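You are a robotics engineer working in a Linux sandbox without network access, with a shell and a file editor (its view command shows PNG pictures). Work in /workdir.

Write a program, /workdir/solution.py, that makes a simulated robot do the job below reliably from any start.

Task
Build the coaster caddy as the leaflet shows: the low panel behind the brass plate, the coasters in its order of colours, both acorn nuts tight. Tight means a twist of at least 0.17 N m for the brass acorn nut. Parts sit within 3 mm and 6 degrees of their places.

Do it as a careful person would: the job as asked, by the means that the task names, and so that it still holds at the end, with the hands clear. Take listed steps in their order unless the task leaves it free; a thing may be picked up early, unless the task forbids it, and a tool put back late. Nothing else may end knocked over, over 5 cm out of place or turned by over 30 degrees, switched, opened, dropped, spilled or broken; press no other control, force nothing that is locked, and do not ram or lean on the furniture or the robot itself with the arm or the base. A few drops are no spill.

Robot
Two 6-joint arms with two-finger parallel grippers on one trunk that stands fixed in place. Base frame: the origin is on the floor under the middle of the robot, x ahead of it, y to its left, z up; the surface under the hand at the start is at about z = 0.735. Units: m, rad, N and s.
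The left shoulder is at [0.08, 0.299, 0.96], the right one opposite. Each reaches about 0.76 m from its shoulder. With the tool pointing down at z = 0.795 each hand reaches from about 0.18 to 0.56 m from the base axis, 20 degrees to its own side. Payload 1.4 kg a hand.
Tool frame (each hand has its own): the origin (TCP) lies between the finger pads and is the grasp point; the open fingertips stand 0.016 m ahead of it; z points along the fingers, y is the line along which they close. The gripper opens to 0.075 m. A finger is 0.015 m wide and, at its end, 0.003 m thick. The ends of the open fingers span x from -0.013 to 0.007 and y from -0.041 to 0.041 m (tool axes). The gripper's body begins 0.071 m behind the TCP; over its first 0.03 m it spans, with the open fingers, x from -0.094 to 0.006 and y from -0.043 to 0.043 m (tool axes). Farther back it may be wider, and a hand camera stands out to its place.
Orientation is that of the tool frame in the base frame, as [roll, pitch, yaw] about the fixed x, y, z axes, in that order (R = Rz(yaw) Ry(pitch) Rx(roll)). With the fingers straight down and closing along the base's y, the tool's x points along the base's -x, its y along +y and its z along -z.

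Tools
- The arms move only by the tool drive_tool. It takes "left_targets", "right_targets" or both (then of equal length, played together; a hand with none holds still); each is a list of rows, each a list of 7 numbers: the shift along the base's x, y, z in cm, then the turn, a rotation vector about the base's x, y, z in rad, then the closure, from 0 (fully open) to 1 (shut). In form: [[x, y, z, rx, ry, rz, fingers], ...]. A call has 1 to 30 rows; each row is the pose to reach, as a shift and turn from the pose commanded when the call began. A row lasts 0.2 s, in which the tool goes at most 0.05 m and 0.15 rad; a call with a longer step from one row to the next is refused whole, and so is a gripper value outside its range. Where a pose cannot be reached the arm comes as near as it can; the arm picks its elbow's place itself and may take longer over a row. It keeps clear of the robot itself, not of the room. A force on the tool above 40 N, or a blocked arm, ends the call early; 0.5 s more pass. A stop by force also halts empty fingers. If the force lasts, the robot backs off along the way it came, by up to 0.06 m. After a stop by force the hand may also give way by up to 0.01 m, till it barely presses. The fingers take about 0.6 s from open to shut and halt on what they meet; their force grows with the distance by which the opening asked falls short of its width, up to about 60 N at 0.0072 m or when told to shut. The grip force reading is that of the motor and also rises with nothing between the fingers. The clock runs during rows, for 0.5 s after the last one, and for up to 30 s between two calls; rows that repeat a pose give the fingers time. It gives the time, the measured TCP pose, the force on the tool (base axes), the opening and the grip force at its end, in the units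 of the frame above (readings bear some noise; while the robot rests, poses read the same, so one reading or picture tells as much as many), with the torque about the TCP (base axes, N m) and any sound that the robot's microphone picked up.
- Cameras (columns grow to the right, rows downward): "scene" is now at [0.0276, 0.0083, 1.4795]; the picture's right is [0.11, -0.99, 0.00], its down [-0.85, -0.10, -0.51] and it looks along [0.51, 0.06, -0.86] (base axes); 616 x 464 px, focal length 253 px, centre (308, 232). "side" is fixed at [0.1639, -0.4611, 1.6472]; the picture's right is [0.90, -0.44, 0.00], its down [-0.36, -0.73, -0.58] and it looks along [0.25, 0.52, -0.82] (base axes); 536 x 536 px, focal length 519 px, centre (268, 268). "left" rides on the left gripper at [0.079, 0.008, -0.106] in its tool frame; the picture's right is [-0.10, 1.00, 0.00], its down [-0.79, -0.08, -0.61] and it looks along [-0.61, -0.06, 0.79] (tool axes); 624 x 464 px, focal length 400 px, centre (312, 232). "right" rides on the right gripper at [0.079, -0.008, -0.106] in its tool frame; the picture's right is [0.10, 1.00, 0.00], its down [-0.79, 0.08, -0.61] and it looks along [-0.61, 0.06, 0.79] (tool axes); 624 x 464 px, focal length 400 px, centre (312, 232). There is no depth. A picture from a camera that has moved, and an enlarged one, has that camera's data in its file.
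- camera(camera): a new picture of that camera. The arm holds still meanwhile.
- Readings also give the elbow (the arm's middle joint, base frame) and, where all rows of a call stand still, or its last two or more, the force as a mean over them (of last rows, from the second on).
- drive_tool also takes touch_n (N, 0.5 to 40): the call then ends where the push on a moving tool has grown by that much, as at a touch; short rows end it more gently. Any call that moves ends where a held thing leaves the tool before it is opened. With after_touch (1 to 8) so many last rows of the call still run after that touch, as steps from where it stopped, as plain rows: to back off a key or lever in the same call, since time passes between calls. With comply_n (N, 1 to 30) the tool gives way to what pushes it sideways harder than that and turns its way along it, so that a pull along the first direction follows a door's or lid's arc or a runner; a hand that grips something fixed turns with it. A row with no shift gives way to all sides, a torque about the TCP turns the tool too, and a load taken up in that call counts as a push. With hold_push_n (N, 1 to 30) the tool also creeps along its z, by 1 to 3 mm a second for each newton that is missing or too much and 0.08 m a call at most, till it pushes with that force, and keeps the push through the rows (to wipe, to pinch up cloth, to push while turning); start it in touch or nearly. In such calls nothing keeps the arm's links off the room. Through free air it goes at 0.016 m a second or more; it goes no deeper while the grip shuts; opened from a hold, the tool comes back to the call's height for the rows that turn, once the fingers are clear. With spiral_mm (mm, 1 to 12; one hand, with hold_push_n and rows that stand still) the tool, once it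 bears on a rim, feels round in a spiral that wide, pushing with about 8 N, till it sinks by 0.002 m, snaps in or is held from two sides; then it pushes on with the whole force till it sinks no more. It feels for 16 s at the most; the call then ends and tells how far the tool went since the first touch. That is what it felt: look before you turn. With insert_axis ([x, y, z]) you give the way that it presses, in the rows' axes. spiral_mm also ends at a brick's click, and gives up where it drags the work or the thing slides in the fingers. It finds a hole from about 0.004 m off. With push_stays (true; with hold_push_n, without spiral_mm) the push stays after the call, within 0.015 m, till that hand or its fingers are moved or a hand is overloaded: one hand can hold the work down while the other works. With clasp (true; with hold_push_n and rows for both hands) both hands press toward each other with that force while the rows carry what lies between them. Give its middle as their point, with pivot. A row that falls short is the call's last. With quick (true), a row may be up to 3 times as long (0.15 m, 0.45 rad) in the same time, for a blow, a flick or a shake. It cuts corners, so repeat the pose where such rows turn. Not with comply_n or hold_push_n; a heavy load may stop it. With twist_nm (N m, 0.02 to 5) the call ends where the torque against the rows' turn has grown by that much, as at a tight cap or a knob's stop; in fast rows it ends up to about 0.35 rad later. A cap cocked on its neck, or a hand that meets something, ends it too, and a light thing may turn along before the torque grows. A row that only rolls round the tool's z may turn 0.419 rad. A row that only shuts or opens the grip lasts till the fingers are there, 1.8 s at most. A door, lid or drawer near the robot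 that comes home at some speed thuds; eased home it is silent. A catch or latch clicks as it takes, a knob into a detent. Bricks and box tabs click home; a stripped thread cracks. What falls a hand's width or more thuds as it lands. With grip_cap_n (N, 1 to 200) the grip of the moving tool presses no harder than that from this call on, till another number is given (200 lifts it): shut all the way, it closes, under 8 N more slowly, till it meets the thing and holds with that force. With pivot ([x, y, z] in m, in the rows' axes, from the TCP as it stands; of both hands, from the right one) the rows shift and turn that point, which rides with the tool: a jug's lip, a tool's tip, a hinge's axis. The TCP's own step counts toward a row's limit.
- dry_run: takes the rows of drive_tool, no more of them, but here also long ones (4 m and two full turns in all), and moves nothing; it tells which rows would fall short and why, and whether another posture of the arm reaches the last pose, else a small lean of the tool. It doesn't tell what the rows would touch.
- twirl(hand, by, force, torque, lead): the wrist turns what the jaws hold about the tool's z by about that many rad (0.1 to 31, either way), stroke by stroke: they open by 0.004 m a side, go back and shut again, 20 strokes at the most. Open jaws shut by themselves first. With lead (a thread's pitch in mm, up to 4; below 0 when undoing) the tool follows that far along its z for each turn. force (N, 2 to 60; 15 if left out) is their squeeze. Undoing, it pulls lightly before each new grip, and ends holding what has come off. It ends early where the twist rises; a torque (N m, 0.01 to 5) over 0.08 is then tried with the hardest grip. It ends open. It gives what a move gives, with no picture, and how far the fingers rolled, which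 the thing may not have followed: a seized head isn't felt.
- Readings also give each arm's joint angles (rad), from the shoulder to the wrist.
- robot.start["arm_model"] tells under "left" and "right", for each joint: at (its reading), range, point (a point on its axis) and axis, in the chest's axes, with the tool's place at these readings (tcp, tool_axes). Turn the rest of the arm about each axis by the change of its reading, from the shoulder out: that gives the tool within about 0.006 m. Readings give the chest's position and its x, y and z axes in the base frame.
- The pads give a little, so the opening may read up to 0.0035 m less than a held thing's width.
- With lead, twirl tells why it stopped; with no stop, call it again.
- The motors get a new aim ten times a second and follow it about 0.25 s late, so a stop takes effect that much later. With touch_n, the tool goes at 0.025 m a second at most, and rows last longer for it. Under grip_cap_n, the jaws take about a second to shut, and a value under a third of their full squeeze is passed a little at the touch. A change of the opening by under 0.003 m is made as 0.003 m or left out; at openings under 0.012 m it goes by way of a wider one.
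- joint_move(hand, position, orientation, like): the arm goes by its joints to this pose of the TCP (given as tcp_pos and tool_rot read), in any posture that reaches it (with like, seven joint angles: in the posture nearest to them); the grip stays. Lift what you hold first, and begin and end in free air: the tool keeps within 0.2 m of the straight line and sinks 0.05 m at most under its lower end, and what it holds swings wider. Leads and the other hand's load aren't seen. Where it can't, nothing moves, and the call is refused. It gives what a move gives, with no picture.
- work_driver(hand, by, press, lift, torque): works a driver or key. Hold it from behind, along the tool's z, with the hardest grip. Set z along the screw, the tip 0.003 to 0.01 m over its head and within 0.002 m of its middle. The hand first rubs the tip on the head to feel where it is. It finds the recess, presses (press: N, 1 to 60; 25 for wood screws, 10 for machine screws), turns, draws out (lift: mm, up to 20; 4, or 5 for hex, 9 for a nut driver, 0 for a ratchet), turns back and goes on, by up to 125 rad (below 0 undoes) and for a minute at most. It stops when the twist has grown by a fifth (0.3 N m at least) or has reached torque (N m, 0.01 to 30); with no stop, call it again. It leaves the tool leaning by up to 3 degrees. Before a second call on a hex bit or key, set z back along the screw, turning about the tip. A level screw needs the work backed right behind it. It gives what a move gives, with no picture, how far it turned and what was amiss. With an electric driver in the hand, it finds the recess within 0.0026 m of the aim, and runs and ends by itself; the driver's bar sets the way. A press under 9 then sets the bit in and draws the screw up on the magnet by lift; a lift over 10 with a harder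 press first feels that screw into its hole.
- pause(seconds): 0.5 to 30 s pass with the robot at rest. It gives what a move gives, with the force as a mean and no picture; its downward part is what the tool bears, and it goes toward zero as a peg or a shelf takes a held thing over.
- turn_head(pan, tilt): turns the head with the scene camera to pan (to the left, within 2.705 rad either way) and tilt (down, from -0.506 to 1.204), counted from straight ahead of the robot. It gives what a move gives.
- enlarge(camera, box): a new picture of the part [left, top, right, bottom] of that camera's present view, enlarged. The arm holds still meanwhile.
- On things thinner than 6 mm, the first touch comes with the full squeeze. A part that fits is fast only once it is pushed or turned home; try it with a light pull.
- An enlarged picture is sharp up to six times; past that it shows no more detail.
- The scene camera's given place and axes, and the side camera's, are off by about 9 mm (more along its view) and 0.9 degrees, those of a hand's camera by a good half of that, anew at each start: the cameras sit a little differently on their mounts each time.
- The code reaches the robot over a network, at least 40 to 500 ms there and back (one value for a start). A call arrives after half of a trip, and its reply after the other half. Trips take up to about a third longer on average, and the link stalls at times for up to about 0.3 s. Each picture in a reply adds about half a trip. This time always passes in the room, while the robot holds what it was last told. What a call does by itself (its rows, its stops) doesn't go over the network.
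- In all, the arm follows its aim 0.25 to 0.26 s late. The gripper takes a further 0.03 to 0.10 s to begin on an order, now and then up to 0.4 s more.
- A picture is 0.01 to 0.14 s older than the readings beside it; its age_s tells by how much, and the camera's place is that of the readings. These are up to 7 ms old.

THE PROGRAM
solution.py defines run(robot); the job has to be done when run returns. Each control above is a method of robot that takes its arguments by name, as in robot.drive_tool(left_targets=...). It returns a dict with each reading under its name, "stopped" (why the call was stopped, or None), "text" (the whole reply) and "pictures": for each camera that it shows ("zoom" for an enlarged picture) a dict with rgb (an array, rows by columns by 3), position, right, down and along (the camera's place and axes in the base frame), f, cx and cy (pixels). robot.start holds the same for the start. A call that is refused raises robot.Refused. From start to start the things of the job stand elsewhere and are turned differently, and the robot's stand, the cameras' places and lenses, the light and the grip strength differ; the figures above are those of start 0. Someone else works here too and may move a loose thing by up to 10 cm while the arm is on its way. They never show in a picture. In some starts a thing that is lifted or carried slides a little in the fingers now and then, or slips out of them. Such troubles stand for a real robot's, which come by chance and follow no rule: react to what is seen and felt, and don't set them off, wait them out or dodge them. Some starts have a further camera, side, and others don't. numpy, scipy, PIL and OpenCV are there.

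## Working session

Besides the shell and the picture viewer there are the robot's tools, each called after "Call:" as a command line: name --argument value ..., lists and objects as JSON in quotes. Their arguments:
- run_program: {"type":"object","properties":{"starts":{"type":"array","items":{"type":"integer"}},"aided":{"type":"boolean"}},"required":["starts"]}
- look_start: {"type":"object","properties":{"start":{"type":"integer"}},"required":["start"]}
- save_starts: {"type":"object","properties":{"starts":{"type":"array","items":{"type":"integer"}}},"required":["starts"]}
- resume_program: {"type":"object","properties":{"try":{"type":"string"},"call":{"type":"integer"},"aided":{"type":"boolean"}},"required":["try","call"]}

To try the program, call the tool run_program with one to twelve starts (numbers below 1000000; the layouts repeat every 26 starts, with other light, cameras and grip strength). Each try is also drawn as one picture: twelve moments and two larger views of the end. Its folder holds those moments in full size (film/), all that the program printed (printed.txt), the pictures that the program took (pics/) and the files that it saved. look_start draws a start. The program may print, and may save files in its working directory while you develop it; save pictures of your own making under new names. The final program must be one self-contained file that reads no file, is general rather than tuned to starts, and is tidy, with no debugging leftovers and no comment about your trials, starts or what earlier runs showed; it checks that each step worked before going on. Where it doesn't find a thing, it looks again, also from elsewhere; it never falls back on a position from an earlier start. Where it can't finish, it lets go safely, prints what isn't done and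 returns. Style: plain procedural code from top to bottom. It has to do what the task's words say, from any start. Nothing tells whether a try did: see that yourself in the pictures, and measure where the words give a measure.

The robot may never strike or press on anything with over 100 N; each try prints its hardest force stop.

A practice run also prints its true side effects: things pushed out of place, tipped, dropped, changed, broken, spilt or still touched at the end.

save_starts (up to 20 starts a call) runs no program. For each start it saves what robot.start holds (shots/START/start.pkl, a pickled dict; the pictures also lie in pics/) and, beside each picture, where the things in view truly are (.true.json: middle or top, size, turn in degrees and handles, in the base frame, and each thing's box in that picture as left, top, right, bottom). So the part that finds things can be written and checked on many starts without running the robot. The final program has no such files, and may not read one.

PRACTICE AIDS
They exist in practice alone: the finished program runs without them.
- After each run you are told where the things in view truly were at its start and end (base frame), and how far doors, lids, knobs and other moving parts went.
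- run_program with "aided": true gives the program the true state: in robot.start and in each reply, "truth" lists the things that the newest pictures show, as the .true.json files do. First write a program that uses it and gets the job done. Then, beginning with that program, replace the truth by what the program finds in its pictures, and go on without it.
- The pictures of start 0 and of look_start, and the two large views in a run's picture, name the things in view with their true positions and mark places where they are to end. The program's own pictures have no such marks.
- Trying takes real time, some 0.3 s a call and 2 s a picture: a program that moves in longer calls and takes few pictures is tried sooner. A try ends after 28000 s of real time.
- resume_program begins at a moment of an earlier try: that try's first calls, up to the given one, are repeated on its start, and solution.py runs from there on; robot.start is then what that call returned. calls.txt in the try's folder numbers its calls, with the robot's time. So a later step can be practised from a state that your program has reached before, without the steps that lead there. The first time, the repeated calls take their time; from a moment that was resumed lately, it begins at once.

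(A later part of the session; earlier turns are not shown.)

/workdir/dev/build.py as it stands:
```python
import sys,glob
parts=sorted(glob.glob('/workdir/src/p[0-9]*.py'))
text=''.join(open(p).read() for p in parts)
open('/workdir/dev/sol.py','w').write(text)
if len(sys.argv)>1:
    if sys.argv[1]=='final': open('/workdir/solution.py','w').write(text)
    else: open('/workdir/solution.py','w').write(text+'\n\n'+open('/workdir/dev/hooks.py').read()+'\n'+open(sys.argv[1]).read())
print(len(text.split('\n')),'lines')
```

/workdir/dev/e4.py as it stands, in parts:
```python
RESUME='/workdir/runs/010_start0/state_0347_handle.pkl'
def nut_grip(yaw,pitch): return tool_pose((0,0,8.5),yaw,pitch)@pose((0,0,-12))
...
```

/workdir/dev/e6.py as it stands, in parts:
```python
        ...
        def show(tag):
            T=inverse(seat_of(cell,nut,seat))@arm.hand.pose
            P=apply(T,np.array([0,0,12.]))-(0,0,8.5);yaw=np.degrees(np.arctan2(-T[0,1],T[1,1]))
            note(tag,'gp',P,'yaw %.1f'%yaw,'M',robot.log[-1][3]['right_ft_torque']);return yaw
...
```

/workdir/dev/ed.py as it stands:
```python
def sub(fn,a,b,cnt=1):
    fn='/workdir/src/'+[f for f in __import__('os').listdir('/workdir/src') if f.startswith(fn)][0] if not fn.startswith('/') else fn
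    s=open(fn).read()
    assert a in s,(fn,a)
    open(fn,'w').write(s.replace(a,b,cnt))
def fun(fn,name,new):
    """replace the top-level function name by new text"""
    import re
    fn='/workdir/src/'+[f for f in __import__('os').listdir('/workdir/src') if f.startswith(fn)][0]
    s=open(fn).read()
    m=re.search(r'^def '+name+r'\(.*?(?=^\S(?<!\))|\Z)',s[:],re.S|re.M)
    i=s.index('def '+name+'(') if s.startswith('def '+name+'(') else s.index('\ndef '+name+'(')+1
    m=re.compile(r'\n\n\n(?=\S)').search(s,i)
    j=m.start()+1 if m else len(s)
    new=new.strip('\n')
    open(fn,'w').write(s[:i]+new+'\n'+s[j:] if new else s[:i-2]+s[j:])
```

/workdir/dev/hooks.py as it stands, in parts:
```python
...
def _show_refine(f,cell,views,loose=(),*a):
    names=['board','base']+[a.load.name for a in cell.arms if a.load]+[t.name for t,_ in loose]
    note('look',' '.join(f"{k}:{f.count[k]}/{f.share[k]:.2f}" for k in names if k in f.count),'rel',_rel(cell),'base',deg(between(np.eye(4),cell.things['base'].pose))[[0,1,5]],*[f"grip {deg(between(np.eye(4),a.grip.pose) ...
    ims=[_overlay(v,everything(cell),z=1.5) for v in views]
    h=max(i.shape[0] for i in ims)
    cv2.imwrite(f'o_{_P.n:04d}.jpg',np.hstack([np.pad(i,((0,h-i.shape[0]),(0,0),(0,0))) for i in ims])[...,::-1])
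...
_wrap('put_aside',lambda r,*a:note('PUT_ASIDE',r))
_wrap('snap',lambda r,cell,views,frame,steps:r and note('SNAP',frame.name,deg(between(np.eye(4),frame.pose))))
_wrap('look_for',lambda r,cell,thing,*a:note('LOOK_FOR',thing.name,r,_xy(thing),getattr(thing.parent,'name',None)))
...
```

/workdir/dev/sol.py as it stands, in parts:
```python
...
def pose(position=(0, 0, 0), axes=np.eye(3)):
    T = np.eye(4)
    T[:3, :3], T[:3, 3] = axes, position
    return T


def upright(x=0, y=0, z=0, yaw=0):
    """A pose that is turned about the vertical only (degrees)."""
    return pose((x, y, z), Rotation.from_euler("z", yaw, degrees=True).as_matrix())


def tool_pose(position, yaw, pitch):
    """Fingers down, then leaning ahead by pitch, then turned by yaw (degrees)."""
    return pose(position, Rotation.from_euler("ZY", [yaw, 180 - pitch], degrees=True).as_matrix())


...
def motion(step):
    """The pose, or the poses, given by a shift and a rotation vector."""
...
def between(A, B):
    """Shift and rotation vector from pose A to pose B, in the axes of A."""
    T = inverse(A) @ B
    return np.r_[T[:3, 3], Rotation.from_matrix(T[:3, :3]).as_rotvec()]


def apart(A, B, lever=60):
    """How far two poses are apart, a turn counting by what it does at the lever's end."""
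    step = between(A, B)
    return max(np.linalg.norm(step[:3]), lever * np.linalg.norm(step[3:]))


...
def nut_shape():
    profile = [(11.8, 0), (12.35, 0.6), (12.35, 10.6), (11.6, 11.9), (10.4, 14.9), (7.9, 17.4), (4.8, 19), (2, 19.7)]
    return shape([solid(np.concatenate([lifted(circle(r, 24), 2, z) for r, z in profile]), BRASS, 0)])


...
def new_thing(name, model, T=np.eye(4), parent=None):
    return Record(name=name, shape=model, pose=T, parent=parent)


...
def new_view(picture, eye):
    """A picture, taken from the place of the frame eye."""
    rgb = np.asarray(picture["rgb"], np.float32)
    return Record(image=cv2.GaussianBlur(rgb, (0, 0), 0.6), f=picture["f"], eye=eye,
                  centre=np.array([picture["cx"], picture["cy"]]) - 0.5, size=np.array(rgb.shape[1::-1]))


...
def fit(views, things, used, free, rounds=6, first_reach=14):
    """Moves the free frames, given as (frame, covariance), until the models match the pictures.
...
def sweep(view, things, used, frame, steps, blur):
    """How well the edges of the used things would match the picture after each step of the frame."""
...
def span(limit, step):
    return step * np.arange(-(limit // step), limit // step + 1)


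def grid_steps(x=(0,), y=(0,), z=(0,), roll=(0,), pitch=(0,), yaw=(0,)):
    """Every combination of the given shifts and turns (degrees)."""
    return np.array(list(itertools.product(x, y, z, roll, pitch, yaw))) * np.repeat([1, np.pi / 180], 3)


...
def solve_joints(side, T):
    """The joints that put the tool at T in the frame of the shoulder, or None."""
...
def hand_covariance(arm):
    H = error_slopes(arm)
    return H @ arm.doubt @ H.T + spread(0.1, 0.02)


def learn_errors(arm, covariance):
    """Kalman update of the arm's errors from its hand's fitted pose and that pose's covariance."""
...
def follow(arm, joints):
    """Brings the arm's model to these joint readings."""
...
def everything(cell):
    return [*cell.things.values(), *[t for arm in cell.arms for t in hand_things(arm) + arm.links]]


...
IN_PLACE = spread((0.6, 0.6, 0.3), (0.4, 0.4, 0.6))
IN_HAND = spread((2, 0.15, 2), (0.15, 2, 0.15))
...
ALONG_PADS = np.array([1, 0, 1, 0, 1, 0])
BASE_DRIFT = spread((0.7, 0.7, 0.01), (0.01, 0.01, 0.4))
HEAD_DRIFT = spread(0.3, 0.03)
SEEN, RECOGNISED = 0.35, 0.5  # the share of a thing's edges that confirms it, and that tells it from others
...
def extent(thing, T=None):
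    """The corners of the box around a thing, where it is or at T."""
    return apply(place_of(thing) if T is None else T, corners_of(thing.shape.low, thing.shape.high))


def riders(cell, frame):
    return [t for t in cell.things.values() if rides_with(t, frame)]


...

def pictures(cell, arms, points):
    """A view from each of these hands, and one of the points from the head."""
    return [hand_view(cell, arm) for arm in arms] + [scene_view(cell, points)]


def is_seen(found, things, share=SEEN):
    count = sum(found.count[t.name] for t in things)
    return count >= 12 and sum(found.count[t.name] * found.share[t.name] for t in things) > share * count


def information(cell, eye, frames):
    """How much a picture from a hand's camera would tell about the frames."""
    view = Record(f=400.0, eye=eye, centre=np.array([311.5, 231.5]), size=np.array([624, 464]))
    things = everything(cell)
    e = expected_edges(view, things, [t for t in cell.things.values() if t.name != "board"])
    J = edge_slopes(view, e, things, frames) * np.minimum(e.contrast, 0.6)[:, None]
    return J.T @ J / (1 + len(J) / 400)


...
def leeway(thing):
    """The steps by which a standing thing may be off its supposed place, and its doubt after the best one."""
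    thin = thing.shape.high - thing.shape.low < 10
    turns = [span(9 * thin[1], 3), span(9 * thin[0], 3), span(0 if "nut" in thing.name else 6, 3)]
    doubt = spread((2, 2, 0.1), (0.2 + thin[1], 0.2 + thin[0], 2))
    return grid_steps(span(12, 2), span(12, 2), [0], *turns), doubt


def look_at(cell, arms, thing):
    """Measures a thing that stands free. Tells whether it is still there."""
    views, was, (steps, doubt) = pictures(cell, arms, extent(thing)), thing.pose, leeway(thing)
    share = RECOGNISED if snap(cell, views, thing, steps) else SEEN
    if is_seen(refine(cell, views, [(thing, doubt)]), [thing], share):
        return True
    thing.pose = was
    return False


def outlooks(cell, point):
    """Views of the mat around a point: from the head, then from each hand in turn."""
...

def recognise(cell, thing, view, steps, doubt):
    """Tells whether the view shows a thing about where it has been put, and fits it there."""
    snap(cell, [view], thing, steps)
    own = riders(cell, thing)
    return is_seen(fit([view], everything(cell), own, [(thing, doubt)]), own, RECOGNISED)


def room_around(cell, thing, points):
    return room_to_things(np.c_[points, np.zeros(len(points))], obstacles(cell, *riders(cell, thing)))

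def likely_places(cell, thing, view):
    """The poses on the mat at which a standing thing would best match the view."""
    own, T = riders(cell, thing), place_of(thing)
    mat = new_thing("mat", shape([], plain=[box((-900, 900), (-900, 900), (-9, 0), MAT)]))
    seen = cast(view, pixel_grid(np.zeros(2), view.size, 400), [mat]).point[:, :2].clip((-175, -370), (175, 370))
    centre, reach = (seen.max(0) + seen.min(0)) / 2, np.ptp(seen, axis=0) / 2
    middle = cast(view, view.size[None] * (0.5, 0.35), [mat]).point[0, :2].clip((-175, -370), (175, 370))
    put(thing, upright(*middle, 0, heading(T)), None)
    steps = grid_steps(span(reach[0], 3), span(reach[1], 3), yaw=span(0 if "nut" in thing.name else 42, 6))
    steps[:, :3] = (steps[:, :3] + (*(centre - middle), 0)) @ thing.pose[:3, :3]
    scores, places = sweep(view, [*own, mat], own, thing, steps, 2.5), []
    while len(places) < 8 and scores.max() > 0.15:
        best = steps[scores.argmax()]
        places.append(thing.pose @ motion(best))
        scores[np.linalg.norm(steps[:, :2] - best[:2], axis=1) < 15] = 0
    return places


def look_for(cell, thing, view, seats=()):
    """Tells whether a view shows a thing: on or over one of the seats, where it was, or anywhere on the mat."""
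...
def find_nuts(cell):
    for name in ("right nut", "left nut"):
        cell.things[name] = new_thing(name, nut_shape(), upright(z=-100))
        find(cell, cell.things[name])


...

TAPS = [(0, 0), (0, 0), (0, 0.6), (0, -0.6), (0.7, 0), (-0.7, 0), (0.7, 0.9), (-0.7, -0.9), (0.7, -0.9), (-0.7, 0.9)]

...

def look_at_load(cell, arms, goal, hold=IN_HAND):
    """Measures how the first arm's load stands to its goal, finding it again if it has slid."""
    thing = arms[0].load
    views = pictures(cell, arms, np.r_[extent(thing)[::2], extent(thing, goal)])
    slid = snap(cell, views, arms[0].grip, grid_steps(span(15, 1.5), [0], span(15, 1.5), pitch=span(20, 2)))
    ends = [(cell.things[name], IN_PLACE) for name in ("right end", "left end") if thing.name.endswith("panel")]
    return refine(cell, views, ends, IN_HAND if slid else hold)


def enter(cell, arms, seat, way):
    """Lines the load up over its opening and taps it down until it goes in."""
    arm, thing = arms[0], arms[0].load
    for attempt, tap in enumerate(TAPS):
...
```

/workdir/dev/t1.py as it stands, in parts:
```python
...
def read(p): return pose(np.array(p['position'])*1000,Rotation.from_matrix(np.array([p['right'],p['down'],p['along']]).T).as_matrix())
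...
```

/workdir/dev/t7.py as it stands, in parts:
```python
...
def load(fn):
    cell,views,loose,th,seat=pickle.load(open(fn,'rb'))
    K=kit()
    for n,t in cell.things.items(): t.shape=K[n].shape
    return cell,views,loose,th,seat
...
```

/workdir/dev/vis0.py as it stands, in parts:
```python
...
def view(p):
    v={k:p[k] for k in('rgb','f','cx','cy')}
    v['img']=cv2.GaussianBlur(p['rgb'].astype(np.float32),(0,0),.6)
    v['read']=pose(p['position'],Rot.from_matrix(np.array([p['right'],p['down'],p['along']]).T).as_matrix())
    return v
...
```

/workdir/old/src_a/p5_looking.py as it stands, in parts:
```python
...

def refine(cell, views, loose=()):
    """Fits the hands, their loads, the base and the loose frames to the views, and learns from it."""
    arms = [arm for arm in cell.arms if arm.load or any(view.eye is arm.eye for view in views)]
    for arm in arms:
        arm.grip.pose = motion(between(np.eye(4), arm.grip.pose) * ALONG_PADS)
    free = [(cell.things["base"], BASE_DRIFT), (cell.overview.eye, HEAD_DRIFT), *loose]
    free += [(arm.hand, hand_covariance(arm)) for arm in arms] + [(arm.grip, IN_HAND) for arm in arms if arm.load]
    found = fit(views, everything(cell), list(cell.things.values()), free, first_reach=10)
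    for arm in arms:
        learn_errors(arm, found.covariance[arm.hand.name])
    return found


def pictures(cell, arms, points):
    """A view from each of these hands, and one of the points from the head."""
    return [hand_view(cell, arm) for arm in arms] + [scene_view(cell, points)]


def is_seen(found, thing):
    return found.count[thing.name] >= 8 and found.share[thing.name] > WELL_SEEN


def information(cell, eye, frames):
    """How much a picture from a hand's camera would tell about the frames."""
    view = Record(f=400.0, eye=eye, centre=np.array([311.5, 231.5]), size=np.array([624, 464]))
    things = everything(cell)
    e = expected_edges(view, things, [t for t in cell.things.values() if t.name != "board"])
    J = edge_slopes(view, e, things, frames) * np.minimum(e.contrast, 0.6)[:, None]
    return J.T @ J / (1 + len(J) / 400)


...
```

```bash
cd /workdir/dev; python3 - <<'E'
from ed import *
fun('p5','refine','''
def refine(cell, views, loose=()):
    """Fits the hands, the base and the loose frames to the views, and learns from it."""
    arms = [arm for arm in cell.arms if arm.load or any(view.eye is arm.eye for view in views)]
    free = [(cell.things["base"], BASE_DRIFT), (cell.overview.eye, HEAD_DRIFT), *loose]
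    free += [(arm.hand, hand_covariance(arm)) for arm in arms]
    found = fit(views, everything(cell), list(cell.things.values()), free, first_reach=10)
    for arm in arms:
        learn_errors(arm, found.covariance[arm.hand.name])
    return found


def tally(found, things):
    """How many edge pieces of these things were found, and how many should show."""
    return sum(found.count[t.name] * found.share[t.name] for t in things), sum(found.count[t.name] for t in things)


def is_seen(found, things, share=SEEN):
    good, count = tally(found, things)
    return count >= 12 and good > share * count


def peaks(steps, scores, count, gap):
    """The steps that score best, each at least gap away from the others."""
    best = []
    while len(best) < count and scores.max() > 0.05:
        best.append(steps[scores.argmax()])
        scores = scores * (np.linalg.norm((steps - best[-1]) * np.repeat([1, 40], 3), axis=1) > gap)
    return best
''')
fun('p5','snap','''
def snap(cell, views, frame, steps, doubt, found):
    """Where what rides with a frame matches poorly, moves the frame by a step that matches clearly better."""
    things, own, start = everything(cell), riders(cell, frame), frame.pose
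    good, count = tally(found, own)
    if good > 0.75 * count:
        return False
    trials = [(good / max(count, 1) + 0.12, start)]
    for step in peaks(steps, sum(sweep(view, things, own, frame, steps, 1.5) for view in views), 5, 5):
        frame.pose = start @ motion(step)
        good, shown = tally(fit(views, things, own, [(frame, doubt)], rounds=5, first_reach=6), own)
        trials.append((good / max(count, shown, 12), frame.pose))
    frame.pose = max(trials, key=lambda trial: trial[0])[1]
    return frame.pose is not start
''')
s=open('/workdir/src/p5_looking.py').read()
a=s.index('def is_seen',s.index('def pictures'));b=s.index('def information')
open('/workdir/src/p5_looking.py','w').write(s[:a]+s[b:])
fun('p5','look_at','''
def look_at(cell, arms, thing):
    """Measures a thing that stands free. Tells whether it is still there."""
    views, was, (steps, doubt) = pictures(cell, arms, extent(thing)), thing.pose, leeway(thing)
    found, share = refine(cell, views, [(thing, doubt)]), SEEN
    if snap(cell, views, thing, steps, doubt, found):
        found, share = refine(cell, views, [(thing, doubt)]), RECOGNISED
    if not is_seen(found, [thing], share):
        thing.pose = was
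    return thing.pose is not was
''')
fun('p5','recognise','''
def recognise(cell, thing, view, steps, doubt):
    """Tells whether the view shows a thing about where it has been put, and fits it there."""
    own = riders(cell, thing)
    found = fit([view], everything(cell), own, [(thing, doubt)])
    if snap(cell, [view], thing, steps, doubt, found):
        found = fit([view], everything(cell), own, [(thing, doubt)])
    return is_seen(found, own, RECOGNISED)
''')
sub('p5','''    scores, places = sweep(view, [*own, mat], own, thing, steps, 2.5), []
    while len(places) < 8 and scores.max() > 0.15:
        best = steps[scores.argmax()]
        places.append(thing.pose @ motion(best))
        scores[np.linalg.norm(steps[:, :2] - best[:2], axis=1) < 15] = 0
    return places
''','''    return [thing.pose @ motion(step) for step in peaks(steps, sweep(view, [*own, mat], own, thing, steps, 2), 8, 20)]
''')
fun('p7','look_at_load','''
def look_at_load(cell, arms, goal, hold=IN_HAND):
    """Measures how the first arm's load stands to its goal, finding it again if it has slid."""
    thing, grip = arms[0].load, arms[0].grip
    views = pictures(cell, arms, np.r_[extent(thing)[::2], extent(thing, goal)])
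    ends = [(cell.things[name], IN_PLACE) for name in ("right end", "left end") if thing.name.endswith("panel")]
    grip.pose = motion(between(np.eye(4), grip.pose) * ALONG_PADS)
    found = refine(cell, views, [(grip, hold), *ends])
    if snap(cell, views, grip, SLIDES, IN_HAND, found):
        found = refine(cell, views, [(grip, IN_HAND), *ends])
    return found
''')
sub('p7','TAPS = [','SLIDES = grid_steps(span(15, 1.5), [0], span(15, 1.5), pitch=span(20, 2))\nTAPS = [')
s=open('hooks.py').read()
s=s.replace("lambda r,cell,views,frame,steps:r and","lambda r,cell,views,frame,*a:r and")
s=s.replace("+[t.name for t,_ in loose]","+[t.name for t,_ in loose if t.shape]")
open('hooks.py','w').write(s)
E
python3 build.py; cat > t11.py <<'E'
from sol import *
import pickle,glob,sys,time
np.set_printoptions(precision=1,suppress=True,linewidth=200)
def deg(d): return np.asarray(d)*np.repeat([1,180/np.pi],3)
rng=np.random.default_rng(1)
def go(fn,kick):
    cell,views,loose,thing,seat=pickle.load(open(fn,'rb'))
    arm=next((a for a in cell.arms if a.load),None)
    if arm: frame,steps,doubt,name=arm.grip,SLIDES,IN_HAND,arm.load.name
    elif loose[0][0].parent is None: frame=loose[0][0];steps,doubt=leeway(frame);name=frame.name
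    else: return None
    frame.pose=frame.pose@motion(kick[0 if arm else 1])
    f=refine(cell,views,[(frame,doubt)]);sn=snap(cell,views,frame,steps,doubt,f)
    if sn: f=refine(cell,views,[(frame,doubt)])
    return frame.pose,f.share[name],sn,name,bool(arm),len(views)
for fn in sorted(glob.glob(f'/tmp/looks/{sys.argv[1]}/l0*.pkl')):
    a=go(fn,np.zeros((2,6)))
    if a is None: continue
    kick=[np.r_[rng.normal(0,4),0,rng.normal(0,4),0,rng.normal(0,.1),0],np.r_[rng.normal(0,4,2),0,0,0,rng.normal(0,.03)]]
    b=go(fn,kick)
    if a[2] or apart(a[0],b[0])>1: print(fn[-8:-4],a[3][:16].ljust(16),a[4:],'FALSE' if a[2] else '',f'{a[1]:.2f}','kick',deg(kick[1-a[4]])[[0,1,2,4,5]],int(b[2]),f'{b[1]:.2f}',deg(between(a[0],b[0])))
E
time (python3 t11.py 010_start0 > /tmp/a.txt & python3 t11.py 010_start24 > /tmp/b.txt; wait); cat /tmp/a.txt /tmp/b.txt
```

```text
1741 lines
0211 second black coa (True, 3)  0.56 kick [ 0.   0.  -4.5 -6.3  0. ] 0 0.49 [ 0.7 -0.  -1.1 -0.  -3.3  0. ]
0287 first burgundy c (True, 3)  0.39 kick [  3.8   0.  -10.8   0.2   0. ] 0 0.54 [  2.   -0.  -11.2  -0.   -1.1  -0. ]
0130 tall panel       (True, 2)  0.91 kick [-3.2  0.   3.   1.5  0. ] 0 0.76 [-3.9  0.   2.3 -0.   0.  -0. ]
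0139 tall panel       (False, 2)  0.71 kick [ 0.8 -6.5  0.   0.  -2.1] 0 0.59 [ 0.  -4.5  0.   0.  -0.   0. ]
0155 tall panel       (True, 2)  0.93 kick [-0.6  0.   0.1 -8.2  0. ] 1 0.89 [-2.  -0.   1.9 -0.   0.   0. ]
0175 low panel        (True, 2)  0.57 kick [ 0.1  0.   0.1 -4.1  0. ] 0 0.49 [-0.5 -0.  -0.9  0.1 -1.6  0.1]
0180 low panel        (True, 2)  0.83 kick [  6.1   0.   -6.1 -14.1   0. ] 1 0.85 [ 3.5 -0.  -4.1 -0.1 -0.   0.1]
0200 first black coas (True, 2)  0.57 kick [ 0.   0.  -4.5 -6.3  0. ] 0 0.60 [-0.3  0.1 -2.7 -0.1 -3.3 -0.1]
0210 second black coa (False, 2)  0.56 kick [ 1.7  1.1  0.   0.  -2. ] 0 0.33 [ 2.3  2.8  0.   0.1  0.1 -4.6]
real	2m49.466s
user	3m50.869s
sys	1m0.080s
```

```bash
cd /workdir/dev; python3 - <<'E'
from ed import *
sub('p5','good > 0.75 * count','good > 0.88 * count')
sub('p5','(good / max(count, 1) + 0.12, start)','((good + 2) / max(count, 1) + 0.06, start)')
E
python3 build.py; export OMP_NUM_THREADS=1 OPENBLAS_NUM_THREADS=1; time (python3 t11.py 010_start0 > /tmp/a.txt & python3 t11.py 010_start24 > /tmp/b.txt; wait); cat /tmp/a.txt /tmp/b.txt
cat > t12.py <<'E'
from sol import *
import pickle,json,glob,time
np.set_printoptions(precision=1,suppress=True,linewidth=200)
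def pic(f):
    j=json.load(open(f[:-4]+'.json'));j['rgb']=cv2.imread(f)[...,::-1];return j
cell=pickle.load(open('/workdir/runs/010_start0/state_0347_handle.pkl','rb'))
for n in('right nut','left nut'): del cell.things[n]
v=new_view(pic('/workdir/runs/012_start0/pics/404_zoom.png'),cell.overview.eye)
for a in cell.arms: follow(a,solve_joints(a.side, tool_pose((170, 130 * a.side, 50), 0, 10)))
for n in('right nut','left nut','third nut'):
    t=time.time();th=cell.things[n]=new_thing(n,nut_shape(),upright(z=-100));print(look_for(cell,th,v),th.pose[:3,3],time.time()-t)
cell=pickle.load(open(glob.glob('/workdir/runs/010_start0/state*cal.pkl')[0],'rb'))
v=new_view(pic(sorted(glob.glob('/workdir/runs/010_start0/pics/00*zoom.png'))[0]),cell.overview.eye)
for n in('base','right end','tall panel','low panel','first green coaster','second black coaster','handle','left nut'):
    th=cell.things[n];P=th.pose;th.pose=upright(40,-50,0,10)@P;t=time.time()
    print(n,look_for(cell,th,v),between(P,th.pose)*np.repeat([1,57],3),round(time.time()-t));th.pose=P
E
python3 t12.py
```

```text
1741 lines
0287 first burgundy c (True, 3)  0.39 kick [  3.8   0.  -10.8   0.2   0. ] 0 0.54 [  2.   -0.  -11.2  -0.   -1.1  -0. ]
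0155 tall panel       (True, 2)  0.93 kick [-0.6  0.   0.1 -8.2  0. ] 1 0.89 [-2.  -0.   1.9 -0.   0.   0. ]
0175 low panel        (True, 2)  0.57 kick [ 0.1  0.   0.1 -4.1  0. ] 0 0.49 [-0.5 -0.  -0.9  0.1 -1.6  0.1]
0180 low panel        (True, 2)  0.83 kick [  6.1   0.   -6.1 -14.1   0. ] 1 0.85 [ 3.5 -0.  -4.1 -0.1 -0.   0.1]
0200 first black coas (True, 2)  0.57 kick [ 0.   0.  -4.5 -6.3  0. ] 0 0.60 [-0.3  0.1 -2.7 -0.1 -3.3 -0.1]
0210 second black coa (False, 2)  0.56 kick [ 1.7  1.1  0.   0.  -2. ] 1 0.67 [ 7.   0.4  0.   0.2  0.1 -0.7]
True [   6.1 -274.6    0. ] 0.4748823642730713
True [ -15.  -310.1    0. ] 0.5935242176055908
False [   0.    0. -100.] 2.7279884815216064
base True [-0.  -0.2 -0.  -0.1  0.  -0.1] 10
right end True [ 0.2  0.1 -0.   0.1 -0.   0. ] 9
tall panel True [-0.   0.1  0.  -0.   0.3 -0. ] 12
low panel True [ 0.3  0.4  0.  -0.1 -0.2 -0.1] 10
first green coaster True [-1.6 -1.3  0.  -0.7  0.   0.7] 8
second black coaster False [ -5.9 -47.    0.    0.    0.    9.9] 10
handle True [  4.5  -1.2 -10.   -0.1  -0.   -0.1] 10
left nut True [-0.2 -0.1  0.   0.  -0.   9.9] 0
real	3m7.441s
user	4m11.492s
sys	0m36.499s
```

```bash
cd /workdir; ls; ls src dev runs; wc -l src/*; cat dev/build.py
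```

```text
dev
old
pics
runs
shots
solution.py
src
start0
summ.py
summ2.py
dev:
G.json
__pycache__
build.py
ctl0.py
e0.py
e1.py
e2.py
e3.py
e4.py
e5.py
e6.py
ed.py
hooks.py
kin.py
kin0.py
m1.py
m2.py
m3.py
m4.py
m5.py
m6.py
m7.py
m8.py
mont.py
replay.py
show.py
sol.py
t1.py
t10.py
t11.py
t12.py
t2.py
t3.py
t4.py
t5.py
t6.py
t7.py
t8.py
t9.py
util.py
v1.py
vis0.py

runs:
003_start1
004_start1
005_start1
006_start1
007_start2
008_start2
009_start2
010_start0
010_start24
011_start0
012_start0
013_start0
014_start0

src:
p1_shapes.py
p2_vision.py
p3_arms.py
p4_moves.py
p5_looking.py
p6_planning.py
p7_handling.py
p8_job.py
  270 src/p1_shapes.py
  251 src/p2_vision.py
  215 src/p3_arms.py
  274 src/p4_moves.py
  231 src/p5_looking.py
  132 src/p6_planning.py
  241 src/p7_handling.py
  126 src/p8_job.py
 1740 total
import sys,glob
parts=sorted(glob.glob('/workdir/src/p[0-9]*.py'))
text=''.join(open(p).read() for p in parts)
open('/workdir/dev/sol.py','w').write(text)
if len(sys.argv)>1:
    if sys.argv[1]=='final': open('/workdir/solution.py','w').write(text)
    else: open('/workdir/solution.py','w').write(text+'\n\n'+open('/workdir/dev/hooks.py').read()+'\n'+open(sys.argv[1]).read())
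print(len(text.split('\n')),'lines')
```

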